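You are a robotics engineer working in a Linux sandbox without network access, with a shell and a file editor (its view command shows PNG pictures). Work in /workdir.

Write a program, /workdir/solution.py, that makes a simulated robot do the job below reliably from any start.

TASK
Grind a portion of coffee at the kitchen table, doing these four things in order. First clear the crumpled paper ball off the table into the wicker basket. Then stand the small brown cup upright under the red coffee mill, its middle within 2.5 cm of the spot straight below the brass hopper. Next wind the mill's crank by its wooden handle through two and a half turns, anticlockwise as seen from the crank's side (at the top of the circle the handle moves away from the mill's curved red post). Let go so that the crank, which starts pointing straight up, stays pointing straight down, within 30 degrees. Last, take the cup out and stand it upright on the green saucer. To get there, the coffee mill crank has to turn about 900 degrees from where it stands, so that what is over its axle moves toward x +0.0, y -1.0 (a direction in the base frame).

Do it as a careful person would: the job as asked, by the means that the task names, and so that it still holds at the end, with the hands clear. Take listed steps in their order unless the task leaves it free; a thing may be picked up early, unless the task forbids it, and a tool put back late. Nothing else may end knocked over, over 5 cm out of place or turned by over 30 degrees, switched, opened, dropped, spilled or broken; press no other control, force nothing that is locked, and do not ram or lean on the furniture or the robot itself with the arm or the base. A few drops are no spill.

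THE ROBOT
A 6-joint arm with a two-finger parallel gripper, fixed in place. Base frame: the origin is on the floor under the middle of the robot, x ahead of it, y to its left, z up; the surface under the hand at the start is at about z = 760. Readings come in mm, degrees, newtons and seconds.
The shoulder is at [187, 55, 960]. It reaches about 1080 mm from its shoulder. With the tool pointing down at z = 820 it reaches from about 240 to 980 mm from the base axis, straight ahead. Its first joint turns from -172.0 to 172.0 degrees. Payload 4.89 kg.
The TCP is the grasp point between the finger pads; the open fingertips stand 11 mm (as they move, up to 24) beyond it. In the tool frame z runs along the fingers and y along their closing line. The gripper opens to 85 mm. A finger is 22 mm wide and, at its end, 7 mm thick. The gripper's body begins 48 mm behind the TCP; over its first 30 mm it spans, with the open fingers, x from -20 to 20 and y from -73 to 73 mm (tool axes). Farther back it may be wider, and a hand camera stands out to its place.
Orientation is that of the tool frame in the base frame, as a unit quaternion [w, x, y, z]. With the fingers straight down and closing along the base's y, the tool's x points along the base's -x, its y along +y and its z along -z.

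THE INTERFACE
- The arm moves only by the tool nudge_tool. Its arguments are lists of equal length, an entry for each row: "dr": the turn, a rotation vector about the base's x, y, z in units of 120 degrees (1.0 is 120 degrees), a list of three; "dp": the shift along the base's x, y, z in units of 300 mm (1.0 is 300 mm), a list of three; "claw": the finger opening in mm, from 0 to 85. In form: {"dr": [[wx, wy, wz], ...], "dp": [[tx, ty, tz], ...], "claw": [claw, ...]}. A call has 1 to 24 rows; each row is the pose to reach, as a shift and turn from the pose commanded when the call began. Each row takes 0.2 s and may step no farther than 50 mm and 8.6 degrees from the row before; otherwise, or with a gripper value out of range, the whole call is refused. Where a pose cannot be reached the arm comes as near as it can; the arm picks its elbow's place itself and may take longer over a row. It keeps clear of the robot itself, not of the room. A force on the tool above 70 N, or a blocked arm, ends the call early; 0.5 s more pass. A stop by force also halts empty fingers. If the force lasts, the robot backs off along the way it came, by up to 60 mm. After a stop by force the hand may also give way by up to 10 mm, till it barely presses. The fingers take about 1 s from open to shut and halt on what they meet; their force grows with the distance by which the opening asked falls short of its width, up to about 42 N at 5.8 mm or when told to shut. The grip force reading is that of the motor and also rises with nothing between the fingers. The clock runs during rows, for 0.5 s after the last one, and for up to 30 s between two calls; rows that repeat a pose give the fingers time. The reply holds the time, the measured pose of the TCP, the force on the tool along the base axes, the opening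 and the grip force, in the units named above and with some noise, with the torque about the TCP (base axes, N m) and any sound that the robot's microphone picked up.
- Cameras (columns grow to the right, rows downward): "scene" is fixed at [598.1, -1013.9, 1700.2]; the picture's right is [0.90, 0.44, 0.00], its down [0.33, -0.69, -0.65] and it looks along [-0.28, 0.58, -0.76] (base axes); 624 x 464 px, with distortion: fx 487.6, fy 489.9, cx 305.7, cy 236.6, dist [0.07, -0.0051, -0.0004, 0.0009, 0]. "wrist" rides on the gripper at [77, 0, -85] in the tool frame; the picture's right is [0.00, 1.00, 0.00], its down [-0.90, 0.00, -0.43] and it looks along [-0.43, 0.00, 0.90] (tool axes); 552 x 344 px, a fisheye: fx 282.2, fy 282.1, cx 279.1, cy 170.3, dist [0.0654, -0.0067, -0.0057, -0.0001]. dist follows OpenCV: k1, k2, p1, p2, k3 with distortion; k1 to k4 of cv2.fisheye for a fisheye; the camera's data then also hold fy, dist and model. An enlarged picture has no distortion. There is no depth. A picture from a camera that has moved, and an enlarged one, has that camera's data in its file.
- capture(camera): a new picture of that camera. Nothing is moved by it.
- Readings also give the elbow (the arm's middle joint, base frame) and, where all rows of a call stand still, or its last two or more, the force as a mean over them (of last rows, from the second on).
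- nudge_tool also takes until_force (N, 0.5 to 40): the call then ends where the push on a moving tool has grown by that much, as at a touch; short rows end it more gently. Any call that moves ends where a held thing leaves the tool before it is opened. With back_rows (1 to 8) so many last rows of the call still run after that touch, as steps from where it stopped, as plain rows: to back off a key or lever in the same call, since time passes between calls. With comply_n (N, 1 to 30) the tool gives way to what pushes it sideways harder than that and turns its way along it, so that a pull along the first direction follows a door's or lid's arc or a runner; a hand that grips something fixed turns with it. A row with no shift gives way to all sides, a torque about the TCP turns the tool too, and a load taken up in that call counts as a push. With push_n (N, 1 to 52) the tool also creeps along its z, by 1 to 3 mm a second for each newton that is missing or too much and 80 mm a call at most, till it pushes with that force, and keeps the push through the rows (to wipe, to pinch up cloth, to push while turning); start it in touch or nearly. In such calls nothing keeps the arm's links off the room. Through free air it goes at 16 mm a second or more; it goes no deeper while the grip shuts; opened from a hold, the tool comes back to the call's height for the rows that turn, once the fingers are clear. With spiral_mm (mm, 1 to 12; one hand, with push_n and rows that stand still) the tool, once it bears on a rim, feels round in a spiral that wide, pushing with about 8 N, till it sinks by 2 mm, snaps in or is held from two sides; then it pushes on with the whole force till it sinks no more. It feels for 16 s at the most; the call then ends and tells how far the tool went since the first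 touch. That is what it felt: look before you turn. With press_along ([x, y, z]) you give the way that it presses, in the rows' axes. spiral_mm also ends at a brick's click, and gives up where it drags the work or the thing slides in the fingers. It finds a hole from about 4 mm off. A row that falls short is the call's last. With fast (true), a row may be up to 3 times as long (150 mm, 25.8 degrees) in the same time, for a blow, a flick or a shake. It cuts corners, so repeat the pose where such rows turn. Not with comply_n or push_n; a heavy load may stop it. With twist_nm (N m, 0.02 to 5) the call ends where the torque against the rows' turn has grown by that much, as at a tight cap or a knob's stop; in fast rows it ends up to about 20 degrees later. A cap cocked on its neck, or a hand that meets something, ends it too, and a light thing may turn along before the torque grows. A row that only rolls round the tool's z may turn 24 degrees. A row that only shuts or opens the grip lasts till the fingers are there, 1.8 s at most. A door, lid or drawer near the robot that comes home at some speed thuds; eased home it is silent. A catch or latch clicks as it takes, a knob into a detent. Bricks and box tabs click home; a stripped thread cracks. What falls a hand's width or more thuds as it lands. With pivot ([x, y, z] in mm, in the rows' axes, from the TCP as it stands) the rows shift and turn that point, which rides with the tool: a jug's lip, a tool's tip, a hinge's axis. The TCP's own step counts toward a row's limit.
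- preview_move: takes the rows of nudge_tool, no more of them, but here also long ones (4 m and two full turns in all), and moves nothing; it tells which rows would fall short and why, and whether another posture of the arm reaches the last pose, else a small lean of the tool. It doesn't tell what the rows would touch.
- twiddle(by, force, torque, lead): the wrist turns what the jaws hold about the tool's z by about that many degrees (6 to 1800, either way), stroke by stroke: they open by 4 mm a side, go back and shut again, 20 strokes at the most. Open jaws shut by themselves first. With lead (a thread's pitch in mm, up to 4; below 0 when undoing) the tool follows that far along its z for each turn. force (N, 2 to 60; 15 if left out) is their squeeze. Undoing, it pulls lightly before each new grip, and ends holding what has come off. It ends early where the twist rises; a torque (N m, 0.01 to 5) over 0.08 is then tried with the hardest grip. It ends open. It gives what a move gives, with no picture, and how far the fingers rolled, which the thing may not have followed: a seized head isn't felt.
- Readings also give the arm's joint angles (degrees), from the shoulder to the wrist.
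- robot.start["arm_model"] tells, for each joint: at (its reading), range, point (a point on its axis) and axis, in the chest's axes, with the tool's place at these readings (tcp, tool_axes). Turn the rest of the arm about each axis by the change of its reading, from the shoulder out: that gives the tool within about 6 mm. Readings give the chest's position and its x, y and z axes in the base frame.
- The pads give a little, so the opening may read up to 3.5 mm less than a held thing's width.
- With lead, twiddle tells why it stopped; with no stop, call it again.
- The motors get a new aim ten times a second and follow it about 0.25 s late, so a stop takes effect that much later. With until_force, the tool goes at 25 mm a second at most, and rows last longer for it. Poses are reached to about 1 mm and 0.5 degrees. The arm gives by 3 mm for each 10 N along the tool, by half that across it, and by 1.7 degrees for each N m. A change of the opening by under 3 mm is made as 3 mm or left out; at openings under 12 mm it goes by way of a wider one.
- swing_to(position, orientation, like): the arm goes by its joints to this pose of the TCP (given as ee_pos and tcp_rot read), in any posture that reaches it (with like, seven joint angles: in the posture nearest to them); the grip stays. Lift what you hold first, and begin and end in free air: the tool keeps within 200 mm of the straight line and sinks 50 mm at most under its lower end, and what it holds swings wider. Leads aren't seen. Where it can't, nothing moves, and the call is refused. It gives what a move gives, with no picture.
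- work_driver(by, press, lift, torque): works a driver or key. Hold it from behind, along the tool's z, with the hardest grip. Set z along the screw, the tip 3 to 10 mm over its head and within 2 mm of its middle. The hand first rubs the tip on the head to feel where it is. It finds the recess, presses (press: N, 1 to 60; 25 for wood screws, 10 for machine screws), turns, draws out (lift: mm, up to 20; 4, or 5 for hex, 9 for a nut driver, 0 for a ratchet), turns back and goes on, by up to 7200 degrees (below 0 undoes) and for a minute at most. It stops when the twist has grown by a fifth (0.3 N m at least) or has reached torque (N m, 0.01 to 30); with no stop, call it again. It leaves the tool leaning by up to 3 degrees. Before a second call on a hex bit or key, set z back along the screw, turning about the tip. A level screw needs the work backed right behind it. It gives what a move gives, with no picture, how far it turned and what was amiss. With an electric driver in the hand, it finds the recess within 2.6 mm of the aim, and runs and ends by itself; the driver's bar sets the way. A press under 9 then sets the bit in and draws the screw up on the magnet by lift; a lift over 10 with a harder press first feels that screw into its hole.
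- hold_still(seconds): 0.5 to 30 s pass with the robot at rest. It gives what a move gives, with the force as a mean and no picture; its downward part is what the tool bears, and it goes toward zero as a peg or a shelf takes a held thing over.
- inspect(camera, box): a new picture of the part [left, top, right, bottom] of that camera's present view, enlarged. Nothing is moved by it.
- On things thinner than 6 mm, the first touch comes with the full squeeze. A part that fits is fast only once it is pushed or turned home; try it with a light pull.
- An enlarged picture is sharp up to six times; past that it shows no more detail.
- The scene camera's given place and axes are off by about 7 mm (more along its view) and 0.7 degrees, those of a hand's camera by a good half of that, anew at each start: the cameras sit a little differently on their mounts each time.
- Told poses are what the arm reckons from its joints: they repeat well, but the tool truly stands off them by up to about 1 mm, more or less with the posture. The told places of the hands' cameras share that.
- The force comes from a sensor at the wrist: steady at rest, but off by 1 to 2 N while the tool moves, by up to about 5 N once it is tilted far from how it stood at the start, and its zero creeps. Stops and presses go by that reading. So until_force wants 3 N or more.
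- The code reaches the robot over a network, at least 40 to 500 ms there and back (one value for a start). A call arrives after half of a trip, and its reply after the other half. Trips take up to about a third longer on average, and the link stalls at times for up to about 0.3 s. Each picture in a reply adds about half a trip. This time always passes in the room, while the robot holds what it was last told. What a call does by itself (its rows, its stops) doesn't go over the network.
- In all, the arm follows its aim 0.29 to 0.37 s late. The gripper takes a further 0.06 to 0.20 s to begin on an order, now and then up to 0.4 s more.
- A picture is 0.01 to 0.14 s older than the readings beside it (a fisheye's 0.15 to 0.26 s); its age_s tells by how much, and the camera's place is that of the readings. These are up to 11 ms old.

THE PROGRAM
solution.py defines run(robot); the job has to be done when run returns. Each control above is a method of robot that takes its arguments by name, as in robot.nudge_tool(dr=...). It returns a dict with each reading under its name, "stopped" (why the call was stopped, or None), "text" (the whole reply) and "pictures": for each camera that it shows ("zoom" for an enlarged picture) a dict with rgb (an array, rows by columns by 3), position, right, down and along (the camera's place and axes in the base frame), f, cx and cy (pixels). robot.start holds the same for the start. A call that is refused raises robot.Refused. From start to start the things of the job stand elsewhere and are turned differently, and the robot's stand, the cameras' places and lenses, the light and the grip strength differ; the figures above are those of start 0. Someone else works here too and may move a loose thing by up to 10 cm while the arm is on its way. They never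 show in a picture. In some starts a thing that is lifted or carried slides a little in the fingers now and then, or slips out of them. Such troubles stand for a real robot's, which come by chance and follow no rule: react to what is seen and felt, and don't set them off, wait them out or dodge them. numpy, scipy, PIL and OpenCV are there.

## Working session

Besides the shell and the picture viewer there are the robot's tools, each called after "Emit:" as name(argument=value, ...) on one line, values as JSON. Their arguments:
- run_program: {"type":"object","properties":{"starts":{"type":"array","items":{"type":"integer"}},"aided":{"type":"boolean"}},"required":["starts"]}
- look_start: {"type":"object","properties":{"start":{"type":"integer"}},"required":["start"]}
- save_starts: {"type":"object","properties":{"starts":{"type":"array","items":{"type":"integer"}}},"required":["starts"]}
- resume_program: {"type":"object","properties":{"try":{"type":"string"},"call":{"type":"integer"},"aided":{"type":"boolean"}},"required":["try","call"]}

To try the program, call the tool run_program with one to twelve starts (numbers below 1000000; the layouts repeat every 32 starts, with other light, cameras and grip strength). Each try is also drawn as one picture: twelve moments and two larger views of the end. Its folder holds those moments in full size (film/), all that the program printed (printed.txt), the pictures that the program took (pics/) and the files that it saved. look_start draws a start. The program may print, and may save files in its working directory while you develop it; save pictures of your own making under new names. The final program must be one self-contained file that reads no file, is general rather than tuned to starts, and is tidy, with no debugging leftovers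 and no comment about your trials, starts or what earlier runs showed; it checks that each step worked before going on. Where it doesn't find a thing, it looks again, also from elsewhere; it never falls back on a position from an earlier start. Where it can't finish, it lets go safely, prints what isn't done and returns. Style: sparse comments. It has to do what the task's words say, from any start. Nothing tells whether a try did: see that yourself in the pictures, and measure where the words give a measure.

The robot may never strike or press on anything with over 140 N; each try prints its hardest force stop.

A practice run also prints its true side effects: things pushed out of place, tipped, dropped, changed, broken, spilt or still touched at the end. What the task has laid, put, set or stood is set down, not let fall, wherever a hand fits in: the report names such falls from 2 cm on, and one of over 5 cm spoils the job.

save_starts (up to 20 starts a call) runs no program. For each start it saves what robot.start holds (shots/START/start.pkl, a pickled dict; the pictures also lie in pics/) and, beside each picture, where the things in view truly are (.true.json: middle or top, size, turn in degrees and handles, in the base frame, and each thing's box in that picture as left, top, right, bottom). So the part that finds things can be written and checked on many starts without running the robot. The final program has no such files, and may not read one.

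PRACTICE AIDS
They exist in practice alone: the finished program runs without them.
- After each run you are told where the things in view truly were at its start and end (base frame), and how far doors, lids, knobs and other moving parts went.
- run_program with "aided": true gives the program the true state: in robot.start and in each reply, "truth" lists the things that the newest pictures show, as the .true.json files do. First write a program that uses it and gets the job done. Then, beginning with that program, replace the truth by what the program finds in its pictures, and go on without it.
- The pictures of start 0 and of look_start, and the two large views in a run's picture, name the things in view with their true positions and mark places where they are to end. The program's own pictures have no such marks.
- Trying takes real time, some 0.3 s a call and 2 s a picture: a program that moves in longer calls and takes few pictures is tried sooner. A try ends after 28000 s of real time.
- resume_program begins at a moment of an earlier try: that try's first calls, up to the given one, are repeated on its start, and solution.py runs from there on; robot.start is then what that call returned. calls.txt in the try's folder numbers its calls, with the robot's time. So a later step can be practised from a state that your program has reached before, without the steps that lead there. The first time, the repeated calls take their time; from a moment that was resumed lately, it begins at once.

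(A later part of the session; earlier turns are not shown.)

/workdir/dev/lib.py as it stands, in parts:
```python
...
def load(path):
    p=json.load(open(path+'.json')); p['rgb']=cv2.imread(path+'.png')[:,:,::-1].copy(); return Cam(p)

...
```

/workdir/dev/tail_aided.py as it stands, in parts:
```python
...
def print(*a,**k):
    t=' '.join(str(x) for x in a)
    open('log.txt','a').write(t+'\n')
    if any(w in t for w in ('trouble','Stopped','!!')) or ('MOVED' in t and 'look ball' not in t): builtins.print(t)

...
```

```bash
cd /workdir && cat > dev/scan.py <<'EOF'
import sys,glob,pickle,numpy as np
for r in sorted(sum([glob.glob(p) for p in sys.argv[1:]],[])):
    try: d=pickle.load(open(r+'/shots.pkl','rb'))
    except: continue
    last={}; ev=[]
    for k,(t,p,w,f,st,T) in enumerate(d['log']):
        for n,(c,yaw,tilt,now) in T.items():
            if c is None or n=='coffee mill crank': continue
            c=np.array(c)
            if n in last and np.linalg.norm(c-last[n])>8 and np.linalg.norm(c-p)>110 and np.linalg.norm(last[n]-p)>110 and (n not in ('paper ball','coffee cup') or t<40): ev.append((n,round(t),(c-last[n]).tolist()))
            last[n]=c
        if st and 'as much' not in st: ev.append((round(t),st[:60]))
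    held=[s['truth']['coffee cup']['tilt'] for s in d['shots'] if s['tag']=='held']
    print(r[5:],ev,held)
EOF
python3 dev/scan.py 'runs/019*' 'runs/020*' 'runs/023*'; grep -h "set down" runs/023*/log.txt | awk '{printf "%s ", $4}'; echo; grep -h "look cup" runs/023*/log.txt | sed 's/.*diff//' | awk '{printf "%s;", $0}' | tr -d ' ' | sed 's/tilt0//g' | cut -c1-1800
```

```text
019_start0 [('garlic clove', 73, [0.0, 42.0, 1.0]), ('garlic clove', 74, [0.0, -21.0, 0.0]), ('walnut', 79, [43.0, 68.0, -1.0]), ('walnut', 99, [-43.0, -20.0, 2.0]), ('walnut', 124, [43.0, 20.0, -2.0]), ('walnut', 136, [29.0, -44.0, 1.0]), ('walnut', 141, [-23.0, -42.0, -1.0]), ('walnut', 160, [-49.0, 66.0, 2.0]), ('walnut', 181, [72.0, -24.0, -1.0]), ('walnut', 191, [-23.0, -42.0, -1.0]), ('walnut', 209, [-49.0, 66.0, 2.0]), ('walnut', 230, [72.0, -24.0, -1.0]), ('walnut', 240, [-23.0, -42.0, -1.0]), ('nutcracker lever', 260, [-14.0, 186.0, -3.0]), ('nutcracker', 260, [-4.0, 164.0, 4.0]), ('walnut', 260, [-6.0, 86.0, 0.0]), ('walnut', 266, [6.0, -86.0, 0.0]), ('nutcracker lever', 272, [1.0, -34.0, 1.0]), ('nutcracker', 272, [0.0, -7.0, -4.0]), ('walnut', 281, [-49.0, 18.0, 1.0]), ('walnut', 301, [49.0, -18.0, -1.0]), ('walnut', 304, [-49.0, 18.0, 1.0]), ('walnut', 310, [43.0, 68.0, -1.0]), ('walnut', 321, [6.0, -86.0, 0.0]), ('walnut', 325, [23.0, 42.0, 1.0]), ('walnut', 331, [-23.0, -42.0, -1.0])] [0, 1, 0, 0]
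019_start1 [('walnut', 101, [-35.0, 68.0, -1.0]), ('walnut', 110, [68.0, -35.0, 0.0]), ('walnut', 123, [-78.0, -17.0, -1.0]), ('walnut', 125, [78.0, 17.0, 1.0]), ('walnut', 130, [-68.0, 35.0, 0.0]), ('walnut', 148, [68.0, -35.0, 0.0]), ('walnut', 160, [-33.0, -33.0, 1.0]), ('walnut', 169, [33.0, 33.0, -1.0]), ('walnut', 179, [-68.0, 35.0, 0.0]), ('walnut', 198, [68.0, -35.0, 0.0]), ('walnut', 209, [-33.0, -33.0, 1.0]), ('walnut', 218, [33.0, 33.0, -1.0]), ('walnut', 229, [-68.0, 35.0, 0.0]), ('walnut', 255, [35.0, -68.0, 1.0]), ('walnut', 261, [-35.0, 68.0, -1.0]), ('walnut', 293, [35.0, -68.0, 1.0]), ('walnut', 304, [11.0, 81.0, -2.0]), ('walnut', 305, [-46.0, -13.0, 1.0]), ('garlic clove', 310, [-15.0, -14.0, 1.0]), ('garlic clove', 314, [15.0, 14.0, -1.0]), ('walnut', 315, [35.0, -68.0, 1.0]), ('walnut', 317, [33.0, 33.0, -1.0]), ('walnut', 321, [-33.0, -33.0, 1.0]), ('walnut', 326, [11.0, 81.0, -2.0]), ('walnut', 334, [-46.0, -13.0, 1.0])] [0, 0, 0]
019_start2 [('walnut', 104, [24.0, -72.0, 0.0]), ('walnut', 118, [-68.0, 43.0, -1.0]), ('walnut', 119, [68.0, -43.0, 1.0]), ('walnut', 125, [-24.0, 72.0, 0.0]), ('walnut', 144, [-24.0, -72.0, 1.0]), ('walnut', 166, [48.0, 0.0, -1.0]), ('walnut', 177, [-24.0, 72.0, 0.0]), ('walnut', 196, [-24.0, -72.0, 1.0]), ('walnut', 218, [48.0, 0.0, -1.0]), ('walnut', 229, [-24.0, 72.0, 0.0]), ('walnut', 262, [42.0, -23.0, -1.0]), ('walnut', 263, [-42.0, 23.0, 1.0]), ('walnut', 280, [24.0, -72.0, 0.0]), ('walnut', 281, [-24.0, 72.0, 0.0]), ('walnut', 291, [24.0, -72.0, 0.0]), ('walnut', 299, [-48.0, 0.0, 1.0]), ('walnut', 303, [66.0, 49.0, -2.0]), ('walnut', 304, [-42.0, 23.0, 1.0]), ('walnut', 308, [-24.0, -72.0, 1.0]), ('garlic clove', 309, [-21.0, 0.0, 1.0]), ('garlic clove', 314, [21.0, 0.0, -1.0]), ('walnut', 316, [-20.0, 43.0, -2.0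]), ('walnut', 318, [68.0, -43.0, 1.0]), ('walnut', 327, [18.0, 49.0, -1.0]), ('walnut', 338, [-42.0, 23.0, 1.0])] [0, 0, 0]
020_start12 [('garlic clove', 79, [-14.0, 15.0, 1.0]), ('walnut', 88, [-16.0, -45.0, 2.0]), ('walnut', 105, [16.0, 45.0, -2.0]), ('garlic clove', 108, [14.0, -15.0, -1.0]), ('garlic clove', 111, [-29.0, 30.0, 1.0]), ('walnut', 112, [-16.0, -45.0, 2.0]), ('garlic clove', 116, [15.0, -15.0, 0.0]), ('garlic clove', 117, [14.0, -15.0, -1.0]), ('garlic clove', 119, [-14.0, 15.0, 1.0]), ('walnut', 119, [16.0, 45.0, -2.0]), ('garlic clove', 134, [14.0, -15.0, -1.0]), ('garlic clove', 137, [-14.0, 15.0, 1.0]), ('walnut', 150, [52.0, -10.0, 1.0]), ('walnut', 154, [13.0, -46.0, -1.0]), ('walnut', 187, [-65.0, 56.0, 0.0]), ('walnut', 192, [-16.0, -45.0, 2.0]), ('walnut', 207, [68.0, 35.0, -1.0]), ('walnut', 217, [13.0, -46.0, -1.0]), ('walnut', 251, [-65.0, 56.0, 0.0]), ('walnut', 256, [-16.0, -45.0, 2.0]), ('walnut', 270, [68.0, 35.0, -1.0]), ('walnut', 280, [13.0, -46.0, -1.0]), ('walnut', 314, [-81.0, 11.0, 2.0]), ('walnut', 330, [68.0, 35.0, -1.0]), ('walnut', 335, [-35.0, -68.0, 0.0]), ('walnut', 336, [-17.0, 78.0, -1.0]), ('walnut', 347, [52.0, -10.0, 1.0]), ('garlic clove', 354, [14.0, -15.0, -1.0]), ('garlic clove', 366, [-14.0, 15.0, 1.0]), ('walnut', 371, [-68.0, -35.0, 1.0]), ('garlic clove', 379, [14.0, -15.0, -1.0]), ('garlic clove', 382, [-14.0, 15.0, 1.0]), ('walnut', 393, [81.0, -11.0, -2.0]), ('walnut', 397, [-13.0, 46.0, 1.0])] [0, 0, 0, 0]
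020_start3 [('garlic clove', 72, [-15.0, 15.0, 1.0]), ('garlic clove', 80, [15.0, -15.0, -1.0]), ('garlic clove', 83, [-15.0, 15.0, 1.0]), ('garlic clove', 99, [-15.0, 15.0, 0.0]), ('garlic clove', 104, [30.0, -30.0, -1.0]), ('garlic clove', 106, [-15.0, 15.0, 1.0]), ('walnut', 113, [33.0, -33.0, -1.0]), ('garlic clove', 113, [-15.0, 15.0, 0.0]), ('garlic clove', 134, [15.0, -15.0, 0.0]), ('walnut', 134, [-17.0, 78.0, -1.0]), ('walnut', 148, [17.0, -78.0, 1.0]), ('walnut', 153, [35.0, 68.0, 0.0]), ('walnut', 177, [-35.0, -68.0, 0.0]), ('walnut', 182, [-33.0, 33.0, 1.0]), ('walnut', 192, [33.0, -33.0, -1.0]), ('walnut', 202, [35.0, 68.0, 0.0]), ('walnut', 227, [-35.0, -68.0, 0.0]), ('walnut', 231, [-33.0, 33.0, 1.0]), ('walnut', 241, [33.0, -33.0, -1.0]), ('walnut', 251, [35.0, 68.0, 0.0]), ('walnut', 276, [-68.0, -35.0, 1.0]), ('walnut', 291, [68.0, 35.0, -1.0]), ('walnut', 292, [13.0, -45.0, -1.0]), ('walnut', 295, [-48.0, -23.0, 1.0]), ('walnut', 296, [-17.0, 78.0, -1.0]), ('walnut', 304, [17.0, -78.0, 1.0]), ('garlic clove', 304, [-15.0, 15.0, 0.0]), ('garlic clove', 305, [15.0, -15.0, 0.0]), ('walnut', 306, [35.0, 68.0, 0.0]), ('garlic clove', 306, [-15.0, 15.0, 0.0]), ('garlic clove', 312, [30.0, -30.0, -1.0]), ('walnut', 312, [-68.0, -35.0, 1.0]), ('walnut', 334, [81.0, -10.0, -2.0]), ('walnut', 335, [-13.0, 45.0, 1.0]), ('garlic clove', 338, [-30.0, 30.0, 1.0]), ('walnut', 338, [-68.0, -35.0, 1.0]), ('garlic clove', 343, [30.0, -30.0, -1.0]), ('walnut', 355, [81.0, -10.0, -2.0]), ('walnut', 364, [-13.0, 45.0, 1.0])] [0, 7, 11, 1]
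020_start4 [('garlic clove', 34, [0.0, 21.0, 1.0]), ('garlic clove', 76, [0.0, 21.0, 0.0]), ('garlic clove', 85, [0.0, -21.0, 0.0]), ('walnut', 109, [0.0, 48.0, 1.0]), ('walnut', 129, [43.0, 20.0, -2.0]), ('walnut', 142, [29.0, -44.0, 1.0]), ('walnut', 147, [-23.0, -42.0, -1.0]), ('walnut', 178, [-6.0, 86.0, 0.0]), ('walnut', 187, [-43.0, -20.0, 2.0]), ('walnut', 198, [72.0, -24.0, -1.0]), ('walnut', 207, [-23.0, -42.0, -1.0]), ('walnut', 240, [-6.0, 86.0, 0.0]), ('walnut', 247, [-43.0, -20.0, 2.0]), ('walnut', 260, [72.0, -24.0, -1.0]), ('walnut', 270, [-23.0, -42.0, -1.0]), ('walnut', 302, [-49.0, 66.0, 2.0]), ('walnut', 317, [72.0, -24.0, -1.0]), ('walnut', 322, [-72.0, -24.0, 0.0]), ('walnut', 354, [72.0, 24.0, 0.0]), ('walnut', 358, [-72.0, 24.0, 1.0]), ('garlic clove', 365, [0.0, -21.0, -1.0]), ('garlic clove', 366, [0.0, 21.0, 1.0]), ('walnut', 378, [49.0, -66.0, -2.0]), ('walnut', 388, [23.0, 42.0, 1.0])] [0, 0, 0, 0]
020_start5 [('garlic clove', 115, [-42.0, 0.0, 1.0]), ('garlic clove', 136, [21.0, 0.0, 0.0]), ('walnut', 136, [-68.0, 43.0, -1.0]), ('walnut', 144, [20.0, -43.0, 2.0]), ('walnut', 148, [-20.0, 43.0, -2.0]), ('walnut', 150, [68.0, -43.0, 1.0]), ('walnut', 154, [-24.0, 72.0, 0.0]), ('walnut', 184, [-24.0, -72.0, 1.0]), ('walnut', 194, [48.0, 0.0, -1.0]), ('walnut', 204, [-24.0, 72.0, 0.0]), ('walnut', 233, [-24.0, -72.0, 1.0]), ('walnut', 253, [48.0, 0.0, -1.0]), ('walnut', 263, [-24.0, 72.0, 0.0]), ('walnut', 288, [-24.0, -72.0, 1.0]), ('walnut', 303, [24.0, 72.0, -1.0]), ('walnut', 308, [24.0, -72.0, 0.0]), ('garlic clove', 318, [-21.0, 0.0, 0.0]), ('garlic clove', 328, [42.0, 0.0, -1.0]), ('walnut', 340, [-24.0, 72.0, 0.0]), ('garlic clove', 344, [-21.0, 0.0, 1.0]), ('walnut', 344, [-24.0, -72.0, 1.0]), ('garlic clove', 349, [21.0, 0.0, -1.0]), ('garlic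 clove', 352, [-21.0, 0.0, 1.0]), ('walnut', 362, [66.0, 49.0, -2.0]), ('walnut', 371, [-42.0, 23.0, 1.0])] [0, 0, 0, 0]
020_start6 [('garlic clove', 37, [-15.0, -15.0, 1.0]), ('garlic clove', 80, [15.0, 15.0, -1.0]), ('walnut', 80, [44.0, -17.0, 2.0]), ('walnut', 90, [-44.0, 17.0, -2.0]), ('walnut', 99, [78.0, 17.0, 1.0]), ('walnut', 108, [-34.0, -34.0, 1.0]), ('garlic clove', 111, [-29.0, -29.0, 1.0]), ('garlic clove', 115, [29.0, 29.0, -1.0]), ('walnut', 119, [34.0, 34.0, -1.0]), ('walnut', 127, [-68.0, 35.0, 0.0]), ('walnut', 139, [68.0, -35.0, 0.0]), ('walnut', 159, [-78.0, -17.0, -1.0]), ('walnut', 161, [78.0, 17.0, 1.0]), ('walnut', 166, [-68.0, 35.0, 0.0]), ('walnut', 192, [68.0, -35.0, 0.0]), ('walnut', 198, [-34.0, -34.0, 1.0]), ('walnut', 208, [34.0, 34.0, -1.0]), ('walnut', 219, [-68.0, 35.0, 0.0]), ('walnut', 245, [68.0, -35.0, 0.0]), ('walnut', 250, [-34.0, -34.0, 1.0]), ('walnut', 261, [34.0, 34.0, -1.0]), ('walnut', 272, [-68.0, 35.0, 0.0]), ('walnut', 298, [-10.0, -52.0, -1.0]), ('walnut', 309, [44.0, -17.0, 2.0]), ('walnut', 315, [-34.0, 69.0, -1.0]), ('walnut', 320, [68.0, -35.0, 0.0]), ('garlic clove', 320, [-15.0, -15.0, 1.0]), ('walnut', 322, [-68.0, 35.0, 0.0]), ('walnut', 342, [68.0, -35.0, 0.0]), ('walnut', 355, [-68.0, 35.0, 0.0]), ('walnut', 360, [-10.0, -52.0, -1.0]), ('garlic clove', 366, [15.0, 15.0, -1.0]), ('walnut', 366, [44.0, -17.0, 2.0]), ('walnut', 367, [34.0, 34.0, -1.0]), ('walnut', 379, [-23.0, 48.0, -1.0]), ('walnut', 388, [-45.0, -13.0, 1.0])] [0, 0, 1, 3]
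020_start7 [('walnut', 89, [33.0, 33.0, -1.0]), ('walnut', 97, [-68.0, 35.0, 0.0]), ('walnut', 108, [68.0, -35.0, 0.0]), ('walnut', 122, [-78.0, -17.0, -1.0]), ('walnut', 124, [78.0, 17.0, 1.0]), ('walnut', 129, [-68.0, 35.0, 0.0]), ('walnut', 161, [35.0, -68.0, 1.0]), ('walnut', 172, [33.0, 33.0, -1.0]), ('walnut', 184, [-68.0, 35.0, 0.0]), ('walnut', 214, [35.0, -68.0, 1.0]), ('walnut', 237, [33.0, 33.0, -1.0]), ('walnut', 248, [-68.0, 35.0, 0.0]), ('walnut', 275, [35.0, -68.0, 1.0]), ('walnut', 293, [-35.0, 68.0, -1.0]), ('walnut', 298, [68.0, -35.0, 0.0]), ('garlic clove', 298, [-30.0, -30.0, 1.0]), ('walnut', 300, [-68.0, 35.0, 0.0]), ('walnut', 323, [68.0, -35.0, 0.0]), ('walnut', 332, [-33.0, -33.0, 1.0]), ('walnut', 337, [-35.0, 68.0, -1.0]), ('walnut', 342, [35.0, -68.0, 1.0]), ('garlic clove', 344, [15.0, 15.0, 0.0]), ('walnut', 351, [33.0, 33.0, -1.0]), ('walnut', 363, [-23.0, 48.0, -1.0]), ('walnut', 374, [-45.0, -13.0, 1.0])] [0, 0, 2]
023_start10 [('garlic clove', 69, [-15.0, -14.0, 1.0]), ('garlic clove', 80, [15.0, 14.0, -1.0]), ('garlic clove', 81, [-30.0, -29.0, 1.0]), ('walnut', 159, [56.0, 65.0, 0.0]), ('walnut', 196, [-46.0, -13.0, 1.0]), ('walnut', 210, [35.0, -68.0, 1.0]), ('walnut', 215, [11.0, 81.0, -2.0]), ('walnut', 248, [-46.0, -13.0, 1.0]), ('walnut', 277, [46.0, 13.0, -1.0]), ('walnut', 315, [-11.0, -81.0, 2.0]), ('walnut', 330, [-35.0, 68.0, -1.0]), ('walnut', 334, [68.0, -35.0, 0.0]), ('walnut', 347, [-78.0, -17.0, -1.0]), ('walnut', 368, [56.0, 65.0, 0.0]), ('garlic clove', 371, [15.0, 15.0, 0.0]), ('walnut', 371, [-56.0, -65.0, 0.0]), ('garlic clove', 376, [15.0, 14.0, -1.0]), ('walnut', 376, [45.0, -16.0, 2.0]), ('garlic clove', 377, [-30.0, -29.0, 1.0]), ('walnut', 377, [-45.0, 16.0, -2.0]), ('walnut', 387, [56.0, 65.0, 0.0]), ('walnut',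 396, [-46.0, -13.0, 1.0])] [0, 14, 0, 0, 0]
023_start13 [('walnut', 108, [-48.0, 0.0, 1.0]), ('walnut', 112, [-20.0, 43.0, -2.0]), ('walnut', 114, [68.0, -43.0, 1.0]), ('walnut', 119, [-24.0, 72.0, 0.0]), ('walnut', 150, [-24.0, -72.0, 1.0]), ('walnut', 160, [48.0, 0.0, -1.0]), ('walnut', 171, [-24.0, 72.0, 0.0]), ('walnut', 202, [-24.0, -72.0, 1.0]), ('walnut', 224, [48.0, 0.0, -1.0]), ('walnut', 234, [-24.0, 72.0, 0.0]), ('walnut', 260, [-24.0, -72.0, 1.0]), ('walnut', 278, [24.0, 72.0, -1.0]), ('walnut', 283, [24.0, -72.0, 0.0]), ('garlic clove', 283, [-21.0, 0.0, 1.0]), ('walnut', 298, [-24.0, 72.0, 0.0]), ('walnut', 307, [24.0, -72.0, 0.0]), ('walnut', 315, [-48.0, 0.0, 1.0]), ('walnut', 319, [48.0, 0.0, -1.0]), ('walnut', 320, [-24.0, 72.0, 0.0]), ('walnut', 324, [-24.0, -72.0, 1.0]), ('garlic clove', 330, [21.0, 0.0, -1.0]), ('walnut', 331, [-20.0, 43.0, -2.0]), ('walnut', 333, [68.0, -43.0, 1.0]), ('walnut', 343, [18.0, 49.0, -1.0]), ('walnut', 352, [-42.0, 23.0, 1.0])] [0, 0, 0]
023_start14 [('walnut', 36, [16.0, 45.0, -2.0]), ('garlic clove', 83, [-30.0, 30.0, 1.0]), ('walnut', 92, [-16.0, -45.0, 2.0]), ('garlic clove', 102, [15.0, -15.0, 0.0]), ('garlic clove', 106, [15.0, -15.0, -1.0]), ('walnut', 116, [68.0, 35.0, -1.0]), ('walnut', 126, [-35.0, -68.0, 0.0]), ('walnut', 139, [-17.0, 78.0, -1.0]), ('walnut', 140, [17.0, -78.0, 1.0]), ('walnut', 145, [35.0, 68.0, 0.0]), ('walnut', 170, [-35.0, -68.0, 0.0]), ('walnut', 175, [-33.0, 33.0, 1.0]), ('walnut', 184, [33.0, -33.0, -1.0]), ('walnut', 195, [35.0, 68.0, 0.0]), ('walnut', 220, [-35.0, -68.0, 0.0]), ('walnut', 225, [-33.0, 33.0, 1.0]), ('walnut', 234, [33.0, -33.0, -1.0]), ('walnut', 245, [35.0, 68.0, 0.0]), ('walnut', 270, [-68.0, -35.0, 1.0]), ('walnut', 285, [68.0, 35.0, -1.0]), ('walnut', 290, [-35.0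, -68.0, 0.0]), ('garlic clove', 290, [-15.0, 15.0, 1.0]), ('walnut', 291, [35.0, 68.0, 0.0]), ('walnut', 312, [-35.0, -68.0, 0.0]), ('walnut', 318, [-33.0, 33.0, 1.0]), ('walnut', 322, [68.0, 35.0, -1.0]), ('walnut', 326, [-68.0, -35.0, 1.0]), ('garlic clove', 332, [15.0, -15.0, -1.0]), ('walnut', 333, [16.0, 45.0, -2.0]), ('walnut', 335, [17.0, -78.0, 1.0]), ('walnut', 344, [48.0, 22.0, -1.0]), ('walnut', 352, [-13.0, 46.0, 1.0])] [0, 0, 0, 0]
023_start15 [('garlic clove', 82, [-30.0, 30.0, 1.0]), ('garlic clove', 101, [15.0, -15.0, 0.0]), ('walnut', 101, [-17.0, 78.0, -1.0]), ('walnut', 116, [17.0, -78.0, 1.0]), ('walnut', 121, [35.0, 68.0, 0.0]), ('walnut', 146, [-35.0, -68.0, 0.0]), ('walnut', 151, [-33.0, 33.0, 1.0]), ('walnut', 161, [33.0, -33.0, -1.0]), ('walnut', 172, [35.0, 68.0, 0.0]), ('walnut', 197, [-35.0, -68.0, 0.0]), ('walnut', 202, [-33.0, 33.0, 1.0]), ('walnut', 212, [33.0, -33.0, -1.0]), ('walnut', 223, [35.0, 68.0, 0.0]), ('walnut', 249, [-52.0, 10.0, -1.0]), ('walnut', 254, [-16.0, -45.0, 2.0]), ('walnut', 266, [68.0, 35.0, -1.0]), ('walnut', 271, [-35.0, -68.0, 0.0]), ('garlic clove', 281, [-15.0, 15.0, 0.0]), ('garlic clove', 292, [30.0, -30.0, -1.0]), ('walnut', 296, [-33.0, 33.0, 1.0]), ('walnut', 303, [81.0, -11.0, -2.0]), ('walnut', 304, [-13.0, 46.0, 1.0]), ('garlic clove', 308, [-15.0, 15.0, 1.0]), ('walnut', 308, [-68.0, -35.0, 1.0]), ('garlic clove', 317, [15.0, -15.0, -1.0]), ('garlic clove', 321, [-15.0, 15.0, 1.0]), ('walnut', 332, [81.0, -11.0, -2.0]), ('walnut', 342, [-13.0, 46.0, 1.0])] [0, 0, 0]
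023_start19 [('garlic clove', 70, [-42.0, 0.0, 1.0]), ('garlic clove', 100, [21.0, 0.0, 0.0]), ('garlic clove', 104, [21.0, 0.0, -1.0]), ('walnut', 133, [20.0, -43.0, 2.0]), ('walnut', 137, [-20.0, 43.0, -2.0]), ('walnut', 138, [86.0, 6.0, 0.0]), ('walnut', 174, [-42.0, 23.0, 1.0]), ('walnut', 197, [-24.0, -72.0, 1.0]), ('walnut', 201, [66.0, 49.0, -2.0]), ('walnut', 241, [-42.0, 23.0, 1.0]), ('walnut', 266, [-24.0, -72.0, 1.0]), ('walnut', 270, [66.0, 49.0, -2.0]), ('walnut', 310, [-66.0, -49.0, 2.0]), ('walnut', 325, [24.0, 72.0, -1.0]), ('walnut', 330, [-44.0, -29.0, -1.0]), ('garlic clove', 330, [-21.0, 0.0, 1.0]), ('walnut', 338, [44.0, 29.0, 1.0]), ('garlic clove', 369, [21.0, 0.0, -1.0]), ('walnut', 370, [-24.0, -72.0, 1.0]), ('walnut', 381, [66.0, 49.0, -2.0])] [0, 0, 0, 0]
023_start21 [('garlic clove', 156, [-30.0, 30.0, 1.0]), ('garlic clove', 166, [15.0, -15.0, 0.0]), ('walnut', 166, [-17.0, 78.0, -1.0]), ('walnut', 182, [17.0, -78.0, 1.0]), ('walnut', 188, [35.0, 68.0, 0.0]), ('walnut', 217, [-35.0, -68.0, 0.0]), ('walnut', 223, [-33.0, 33.0, 1.0]), ('walnut', 234, [33.0, -33.0, -1.0]), ('walnut', 246, [35.0, 68.0, 0.0]), ('walnut', 276, [-35.0, -68.0, 0.0]), ('walnut', 281, [-33.0, 33.0, 1.0]), ('walnut', 293, [33.0, -33.0, -1.0]), ('walnut', 305, [35.0, 68.0, 0.0]), ('walnut', 335, [-68.0, -35.0, 1.0]), ('walnut', 355, [68.0, 35.0, -1.0]), ('walnut', 361, [-35.0, -68.0, 0.0]), ('garlic clove', 372, [-15.0, 15.0, 0.0]), ('garlic clove', 385, [30.0, -30.0, -1.0]), ('walnut', 399, [35.0, 68.0, 0.0]), ('garlic clove', 404, [-15.0, 15.0, 1.0]), ('walnut', 404, [-68.0, -35.0, 1.0]), ('garlic clove', 412, [15.0, -15.0, -1.0]), ('garlic clove', 416, [-15.0, 15.0, 1.0]), ('walnut', 427, [81.0, -10.0, -2.0]), ('walnut', 438, [-13.0, 45.0, 1.0])] [0, 0, 0, 0]
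023_start22 [('garlic clove', 74, [-42.0, 0.0, 1.0]), ('walnut', 90, [24.0, 72.0, -1.0]), ('walnut', 99, [24.0, -72.0, 0.0]), ('walnut', 107, [-48.0, 0.0, 1.0]), ('walnut', 111, [-20.0, 43.0, -2.0]), ('walnut', 113, [68.0, -43.0, 1.0]), ('walnut', 118, [-24.0, 72.0, 0.0]), ('walnut', 143, [24.0, -72.0, 0.0]), ('walnut', 150, [-48.0, 0.0, 1.0]), ('walnut', 165, [48.0, 0.0, -1.0]), ('walnut', 175, [-24.0, 72.0, 0.0]), ('walnut', 200, [24.0, -72.0, 0.0]), ('walnut', 203, [-48.0, 0.0, 1.0]), ('walnut', 214, [48.0, 0.0, -1.0]), ('walnut', 220, [-48.0, 0.0, 1.0]), ('walnut', 224, [24.0, 72.0, -1.0]), ('walnut', 253, [-24.0, -72.0, 1.0]), ('walnut', 269, [24.0, 72.0, -1.0]), ('walnut', 274, [24.0, -72.0, 0.0]), ('garlic clove', 274, [21.0, 0.0, 0.0]), ('walnut', 288, [-24.0, 72.0, 0.0]), ('walnut', 298, [24.0, -72.0, 0.0]), ('walnut', 305, [-48.0, 0.0, 1.0]), ('walnut', 310, [66.0, 49.0, -2.0]), ('walnut', 311, [-42.0, 23.0, 1.0]), ('walnut', 315, [-24.0, -72.0, 1.0]), ('garlic clove', 320, [21.0, 0.0, -1.0]), ('walnut', 322, [-20.0, 43.0, -2.0]), ('walnut', 324, [68.0, -43.0, 1.0]), ('walnut', 333, [18.0, 49.0, -1.0]), ('walnut', 341, [-42.0, 23.0, 1.0])] [0, 0, 0]
023_start25 [('walnut', 125, [-47.0, 0.0, 1.0]), ('garlic clove', 127, [-21.0, 0.0, 1.0]), ('garlic clove', 131, [21.0, 0.0, -1.0]), ('walnut', 132, [-20.0, 43.0, -2.0]), ('walnut', 135, [67.0, -43.0, 1.0]), ('walnut', 144, [-23.0, 72.0, 0.0]), ('walnut', 152, [23.0, -72.0, 0.0]), ('walnut', 169, [-67.0, 43.0, -1.0]), ('walnut', 171, [67.0, -43.0, 1.0]), ('walnut', 176, [-23.0, 72.0, 0.0]), ('walnut', 198, [23.0, -72.0, 0.0]), ('walnut', 205, [-47.0, 0.0, 1.0]), ('walnut', 222, [47.0, 0.0, -1.0]), ('walnut', 234, [-23.0, 72.0, 0.0]), ('walnut', 255, [23.0, -72.0, 0.0]), ('walnut', 263, [-47.0, 0.0, 1.0]), ('walnut',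 280, [47.0, 0.0, -1.0]), ('walnut', 291, [-23.0, 72.0, 0.0]), ('walnut', 319, [-24.0, -72.0, 1.0]), ('walnut', 340, [24.0, 72.0, -1.0]), ('walnut', 346, [23.0, -72.0, 0.0]), ('garlic clove', 346, [-21.0, 0.0, 1.0]), ('walnut', 360, [-23.0, 72.0, 0.0]), ('walnut', 368, [23.0, -72.0, 0.0]), ('walnut', 380, [18.0, 50.0, -1.0]), ('walnut', 382, [-41.0, 22.0, 1.0]), ('walnut', 386, [-44.0, -29.0, -1.0]), ('walnut', 388, [67.0, -43.0, 1.0]), ('walnut', 408, [18.0, 50.0, -1.0]), ('walnut', 419, [-41.0, 22.0, 1.0])] [0, 0, 0, 5]
023_start28 [('garlic clove', 126, [-21.0, 0.0, 1.0]), ('walnut', 143, [20.0, -43.0, 2.0]), ('walnut', 147, [-20.0, 43.0, -2.0]), ('walnut', 148, [86.0, 6.0, 0.0]), ('walnut', 172, [-42.0, 23.0, 1.0]), ('walnut', 205, [42.0, -23.0, -1.0]), ('walnut', 233, [-42.0, 23.0, 1.0]), ('walnut', 250, [-24.0, -72.0, 1.0]), ('walnut', 255, [66.0, 49.0, -2.0]), ('walnut', 291, [-66.0, -49.0, 2.0]), ('walnut', 308, [24.0, 72.0, -1.0]), ('walnut', 313, [24.0, -72.0, 0.0]), ('walnut', 326, [-68.0, 43.0, -1.0]), ('walnut', 347, [44.0, 29.0, 1.0]), ('walnut', 351, [-24.0, -72.0, 1.0]), ('garlic clove', 357, [21.0, 0.0, -1.0]), ('garlic clove', 358, [-21.0, 0.0, 1.0]), ('walnut', 369, [66.0, 49.0, -2.0]), ('walnut', 379, [-42.0, 23.0, 1.0])] [0, 0, 0, 1]
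023_start31 [('walnut', 90, [-23.0, 72.0, 0.0]), ('walnut', 108, [23.0, -72.0, 0.0]), ('walnut', 117, [-47.0, 0.0, 1.0]), ('walnut', 121, [-20.0, 43.0, -2.0]), ('walnut', 123, [67.0, -43.0, 1.0]), ('walnut', 128, [-23.0, 72.0, 0.0]), ('walnut', 158, [-24.0, -72.0, 1.0]), ('walnut', 169, [47.0, 0.0, -1.0]), ('walnut', 180, [-23.0, 72.0, 0.0]), ('walnut', 211, [-24.0, -72.0, 1.0]), ('walnut', 232, [47.0, 0.0, -1.0]), ('walnut', 243, [-23.0, 72.0, 0.0]), ('walnut', 269, [-24.0, -72.0, 1.0]), ('walnut', 286, [24.0, 72.0, -1.0]), ('walnut', 292, [23.0, -72.0, 0.0]), ('garlic clove', 292, [-21.0, 0.0, 1.0]), ('walnut', 293, [-23.0, 72.0, 0.0]), ('walnut', 313, [23.0, -72.0, 0.0]), ('walnut', 324, [-23.0, 72.0, 0.0]), ('walnut', 330, [-24.0, -72.0, 1.0]), ('garlic clove', 331, [-21.0, 0.0, 0.0]), ('garlic clove', 335, [21.0, 0.0, 0.0]), ('walnut', 336, [47.0, 0.0, -1.0]), ('walnut', 348, [18.0, 50.0, -1.0]), ('walnut', 358, [-41.0, 22.0, 1.0])] [0, 0, 0]
023_start8 [('walnut', 91, [-45.0, 16.0, -2.0]), ('walnut', 108, [45.0, -16.0, 2.0]), ('walnut', 112, [-45.0, 16.0, -2.0]), ('walnut', 114, [10.0, 52.0, 1.0]), ('walnut', 120, [46.0, 13.0, -1.0]), ('walnut', 145, [-46.0, -13.0, 1.0]), ('walnut', 152, [-10.0, -52.0, -1.0]), ('walnut', 157, [45.0, -16.0, 2.0]), ('walnut', 167, [-35.0, 68.0, -1.0]), ('walnut', 179, [46.0, 13.0, -1.0]), ('walnut', 205, [-46.0, -13.0, 1.0]), ('walnut', 211, [-10.0, -52.0, -1.0]), ('walnut', 216, [45.0, -16.0, 2.0]), ('walnut', 227, [-35.0, 68.0, -1.0]), ('walnut', 238, [46.0, 13.0, -1.0]), ('walnut', 270, [-11.0, -81.0, 2.0]), ('walnut', 271, [-45.0, 16.0, -2.0]), ('walnut', 280, [45.0, -16.0, 2.0]), ('walnut', 286, [-35.0, 68.0, -1.0]), ('walnut', 291, [68.0, -35.0, 0.0]), ('garlic clove', 291, [-15.0, -14.0, 1.0]), ('walnut', 292, [-78.0, -17.0, -1.0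]), ('walnut', 320, [45.0, -16.0, 2.0]), ('walnut', 325, [-45.0, 16.0, -2.0]), ('walnut', 326, [10.0, 52.0, 1.0]), ('walnut', 329, [35.0, -68.0, 1.0]), ('garlic clove', 338, [15.0, 14.0, -1.0]), ('walnut', 339, [-45.0, 16.0, -2.0]), ('walnut', 352, [56.0, 65.0, 0.0]), ('walnut', 361, [-46.0, -13.0, 1.0])] [0, 0, 0]
023_start9 [('garlic clove', 125, [-30.0, 30.0, 1.0]), ('walnut', 146, [-17.0, 78.0, -1.0]), ('walnut', 148, [17.0, -78.0, 1.0]), ('walnut', 153, [35.0, 68.0, 0.0]), ('walnut', 181, [-68.0, -35.0, 1.0]), ('walnut', 192, [33.0, -33.0, -1.0]), ('walnut', 202, [35.0, 68.0, 0.0]), ('walnut', 229, [-68.0, -35.0, 1.0]), ('walnut', 251, [33.0, -33.0, -1.0]), ('walnut', 262, [35.0, 68.0, 0.0]), ('walnut', 286, [-68.0, -35.0, 1.0]), ('walnut', 301, [68.0, 35.0, -1.0]), ('walnut', 306, [-35.0, -68.0, 0.0]), ('garlic clove', 306, [15.0, -15.0, 0.0]), ('garlic clove', 308, [-15.0, 15.0, 0.0]), ('walnut', 326, [-17.0, 78.0, -1.0]), ('walnut', 333, [-16.0, -45.0, 2.0]), ('walnut', 337, [68.0, 35.0, -1.0]), ('walnut', 342, [-68.0, -35.0, 1.0]), ('garlic clove', 343, [15.0, -15.0, 0.0]), ('garlic clove', 347, [15.0, -15.0, -1.0]), ('garlic clove', 348, [-30.0, 30.0, 1.0]), ('walnut', 348, [33.0, -33.0, -1.0]), ('walnut', 350, [-17.0, 78.0, -1.0]), ('walnut', 360, [65.0, -56.0, 0.0]), ('walnut', 368, [-13.0, 46.0, 1.0])] [1, 0, 0, 0]
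-2.2 0.4 9.2 0.1 1.0 -1.9 -0.1 0.3 0.4 -2.4 1.7 0.0 0.7 -0.2 -2.9 0.6 -0.3 -0.2 -1.7 -1.7 0.4 0.4 -0.2 -1.6 -1.2 -0.2 0.7 0.3 -2.3 -1.7 0.3 -0.2 -2.7 2.1 0.5 0.1 0.5 -1.8 0.9 0.2 0.1 0.6 -2.9 1.8 0.7 0.3 -2.7 -0.9 0.3 0.0 -2.2 0.9 1.4 -0.3 1.3 -2.8 
[0.0.0.]yaw0;[0.-0.0.]yaw0;[11.-1.0.]yaw1;[0.1.0.]yaw0;[0.0.0.]yaw0;[1.0.0.]yaw-1;[0.-1.-3.]yaw0;[0.0.0.]yaw0;[-0.0.0.]yaw0;[0.0.0.]yaw0;[-1.0.0.]yaw1;[1.0.-3.]yaw-1;[0.0.0.]yaw0;[-0.0.0.]yaw1;[1.-0.0.]yaw0;[0.0.0.]yaw0;[-0.-1.0.]yaw0;[1.0.-3.]yaw0;[0.0.0.]yaw0;[-0.0.0.]yaw0;[0.0.0.]yaw0;[-1.1.0.]yaw-1;[-1.1.-3.]yaw0;[0.0.0.]yaw0;[-1.1.0.]yaw1;[0.1.0.]yaw-1;[0.0.0.]yaw0;[0.-0.0.]yaw0;[-0.1.-3.]yaw0;[0.0.0.]yaw0;[-1.-1.0.]yaw0;[0.1.0.]yaw0;[0.0.0.]yaw0;[-0.-0.0.]yaw0;[1.1.-3.]yaw0;[0.0.0.]yaw0;[1.1.0.]yaw0;[0.0.0.]yaw0;[1.2.0.]yaw1;[1.1.-3.]yaw0;[0.0.0.]yaw0;[0.0.0.]yaw0;[0.0.0.]yaw1;[0.0.0.]yaw0;[-0.1.0.]yaw1;[-1.3.-3.]yaw2;[0.0.0.]yaw0;[0.0.0.]yaw0;[-0.1.0.]yaw0;[0.0.0.]yaw0;[1.-0.0.]yaw0;[1.1.-3.]yaw0;[0.0.0.]yaw0;[0.1.0.]yaw0;[0.0.0.]yaw0;[-0.-0.0.]yaw1;[-0.0.-3.]yaw0;[0.0.0.]yaw0;[1.-1.0.]yaw0;[0.0.0.]yaw0;[-1.0.0.]yaw0;[1.-0.-3.]yaw0;[0.0.0.]yaw0;[-1.-1.0.]yaw5;[-1.0.0.]yaw0;[0.0.0.]yaw0;[-0.0.0.]yaw0;[0.-1.-3.]yaw0;
```

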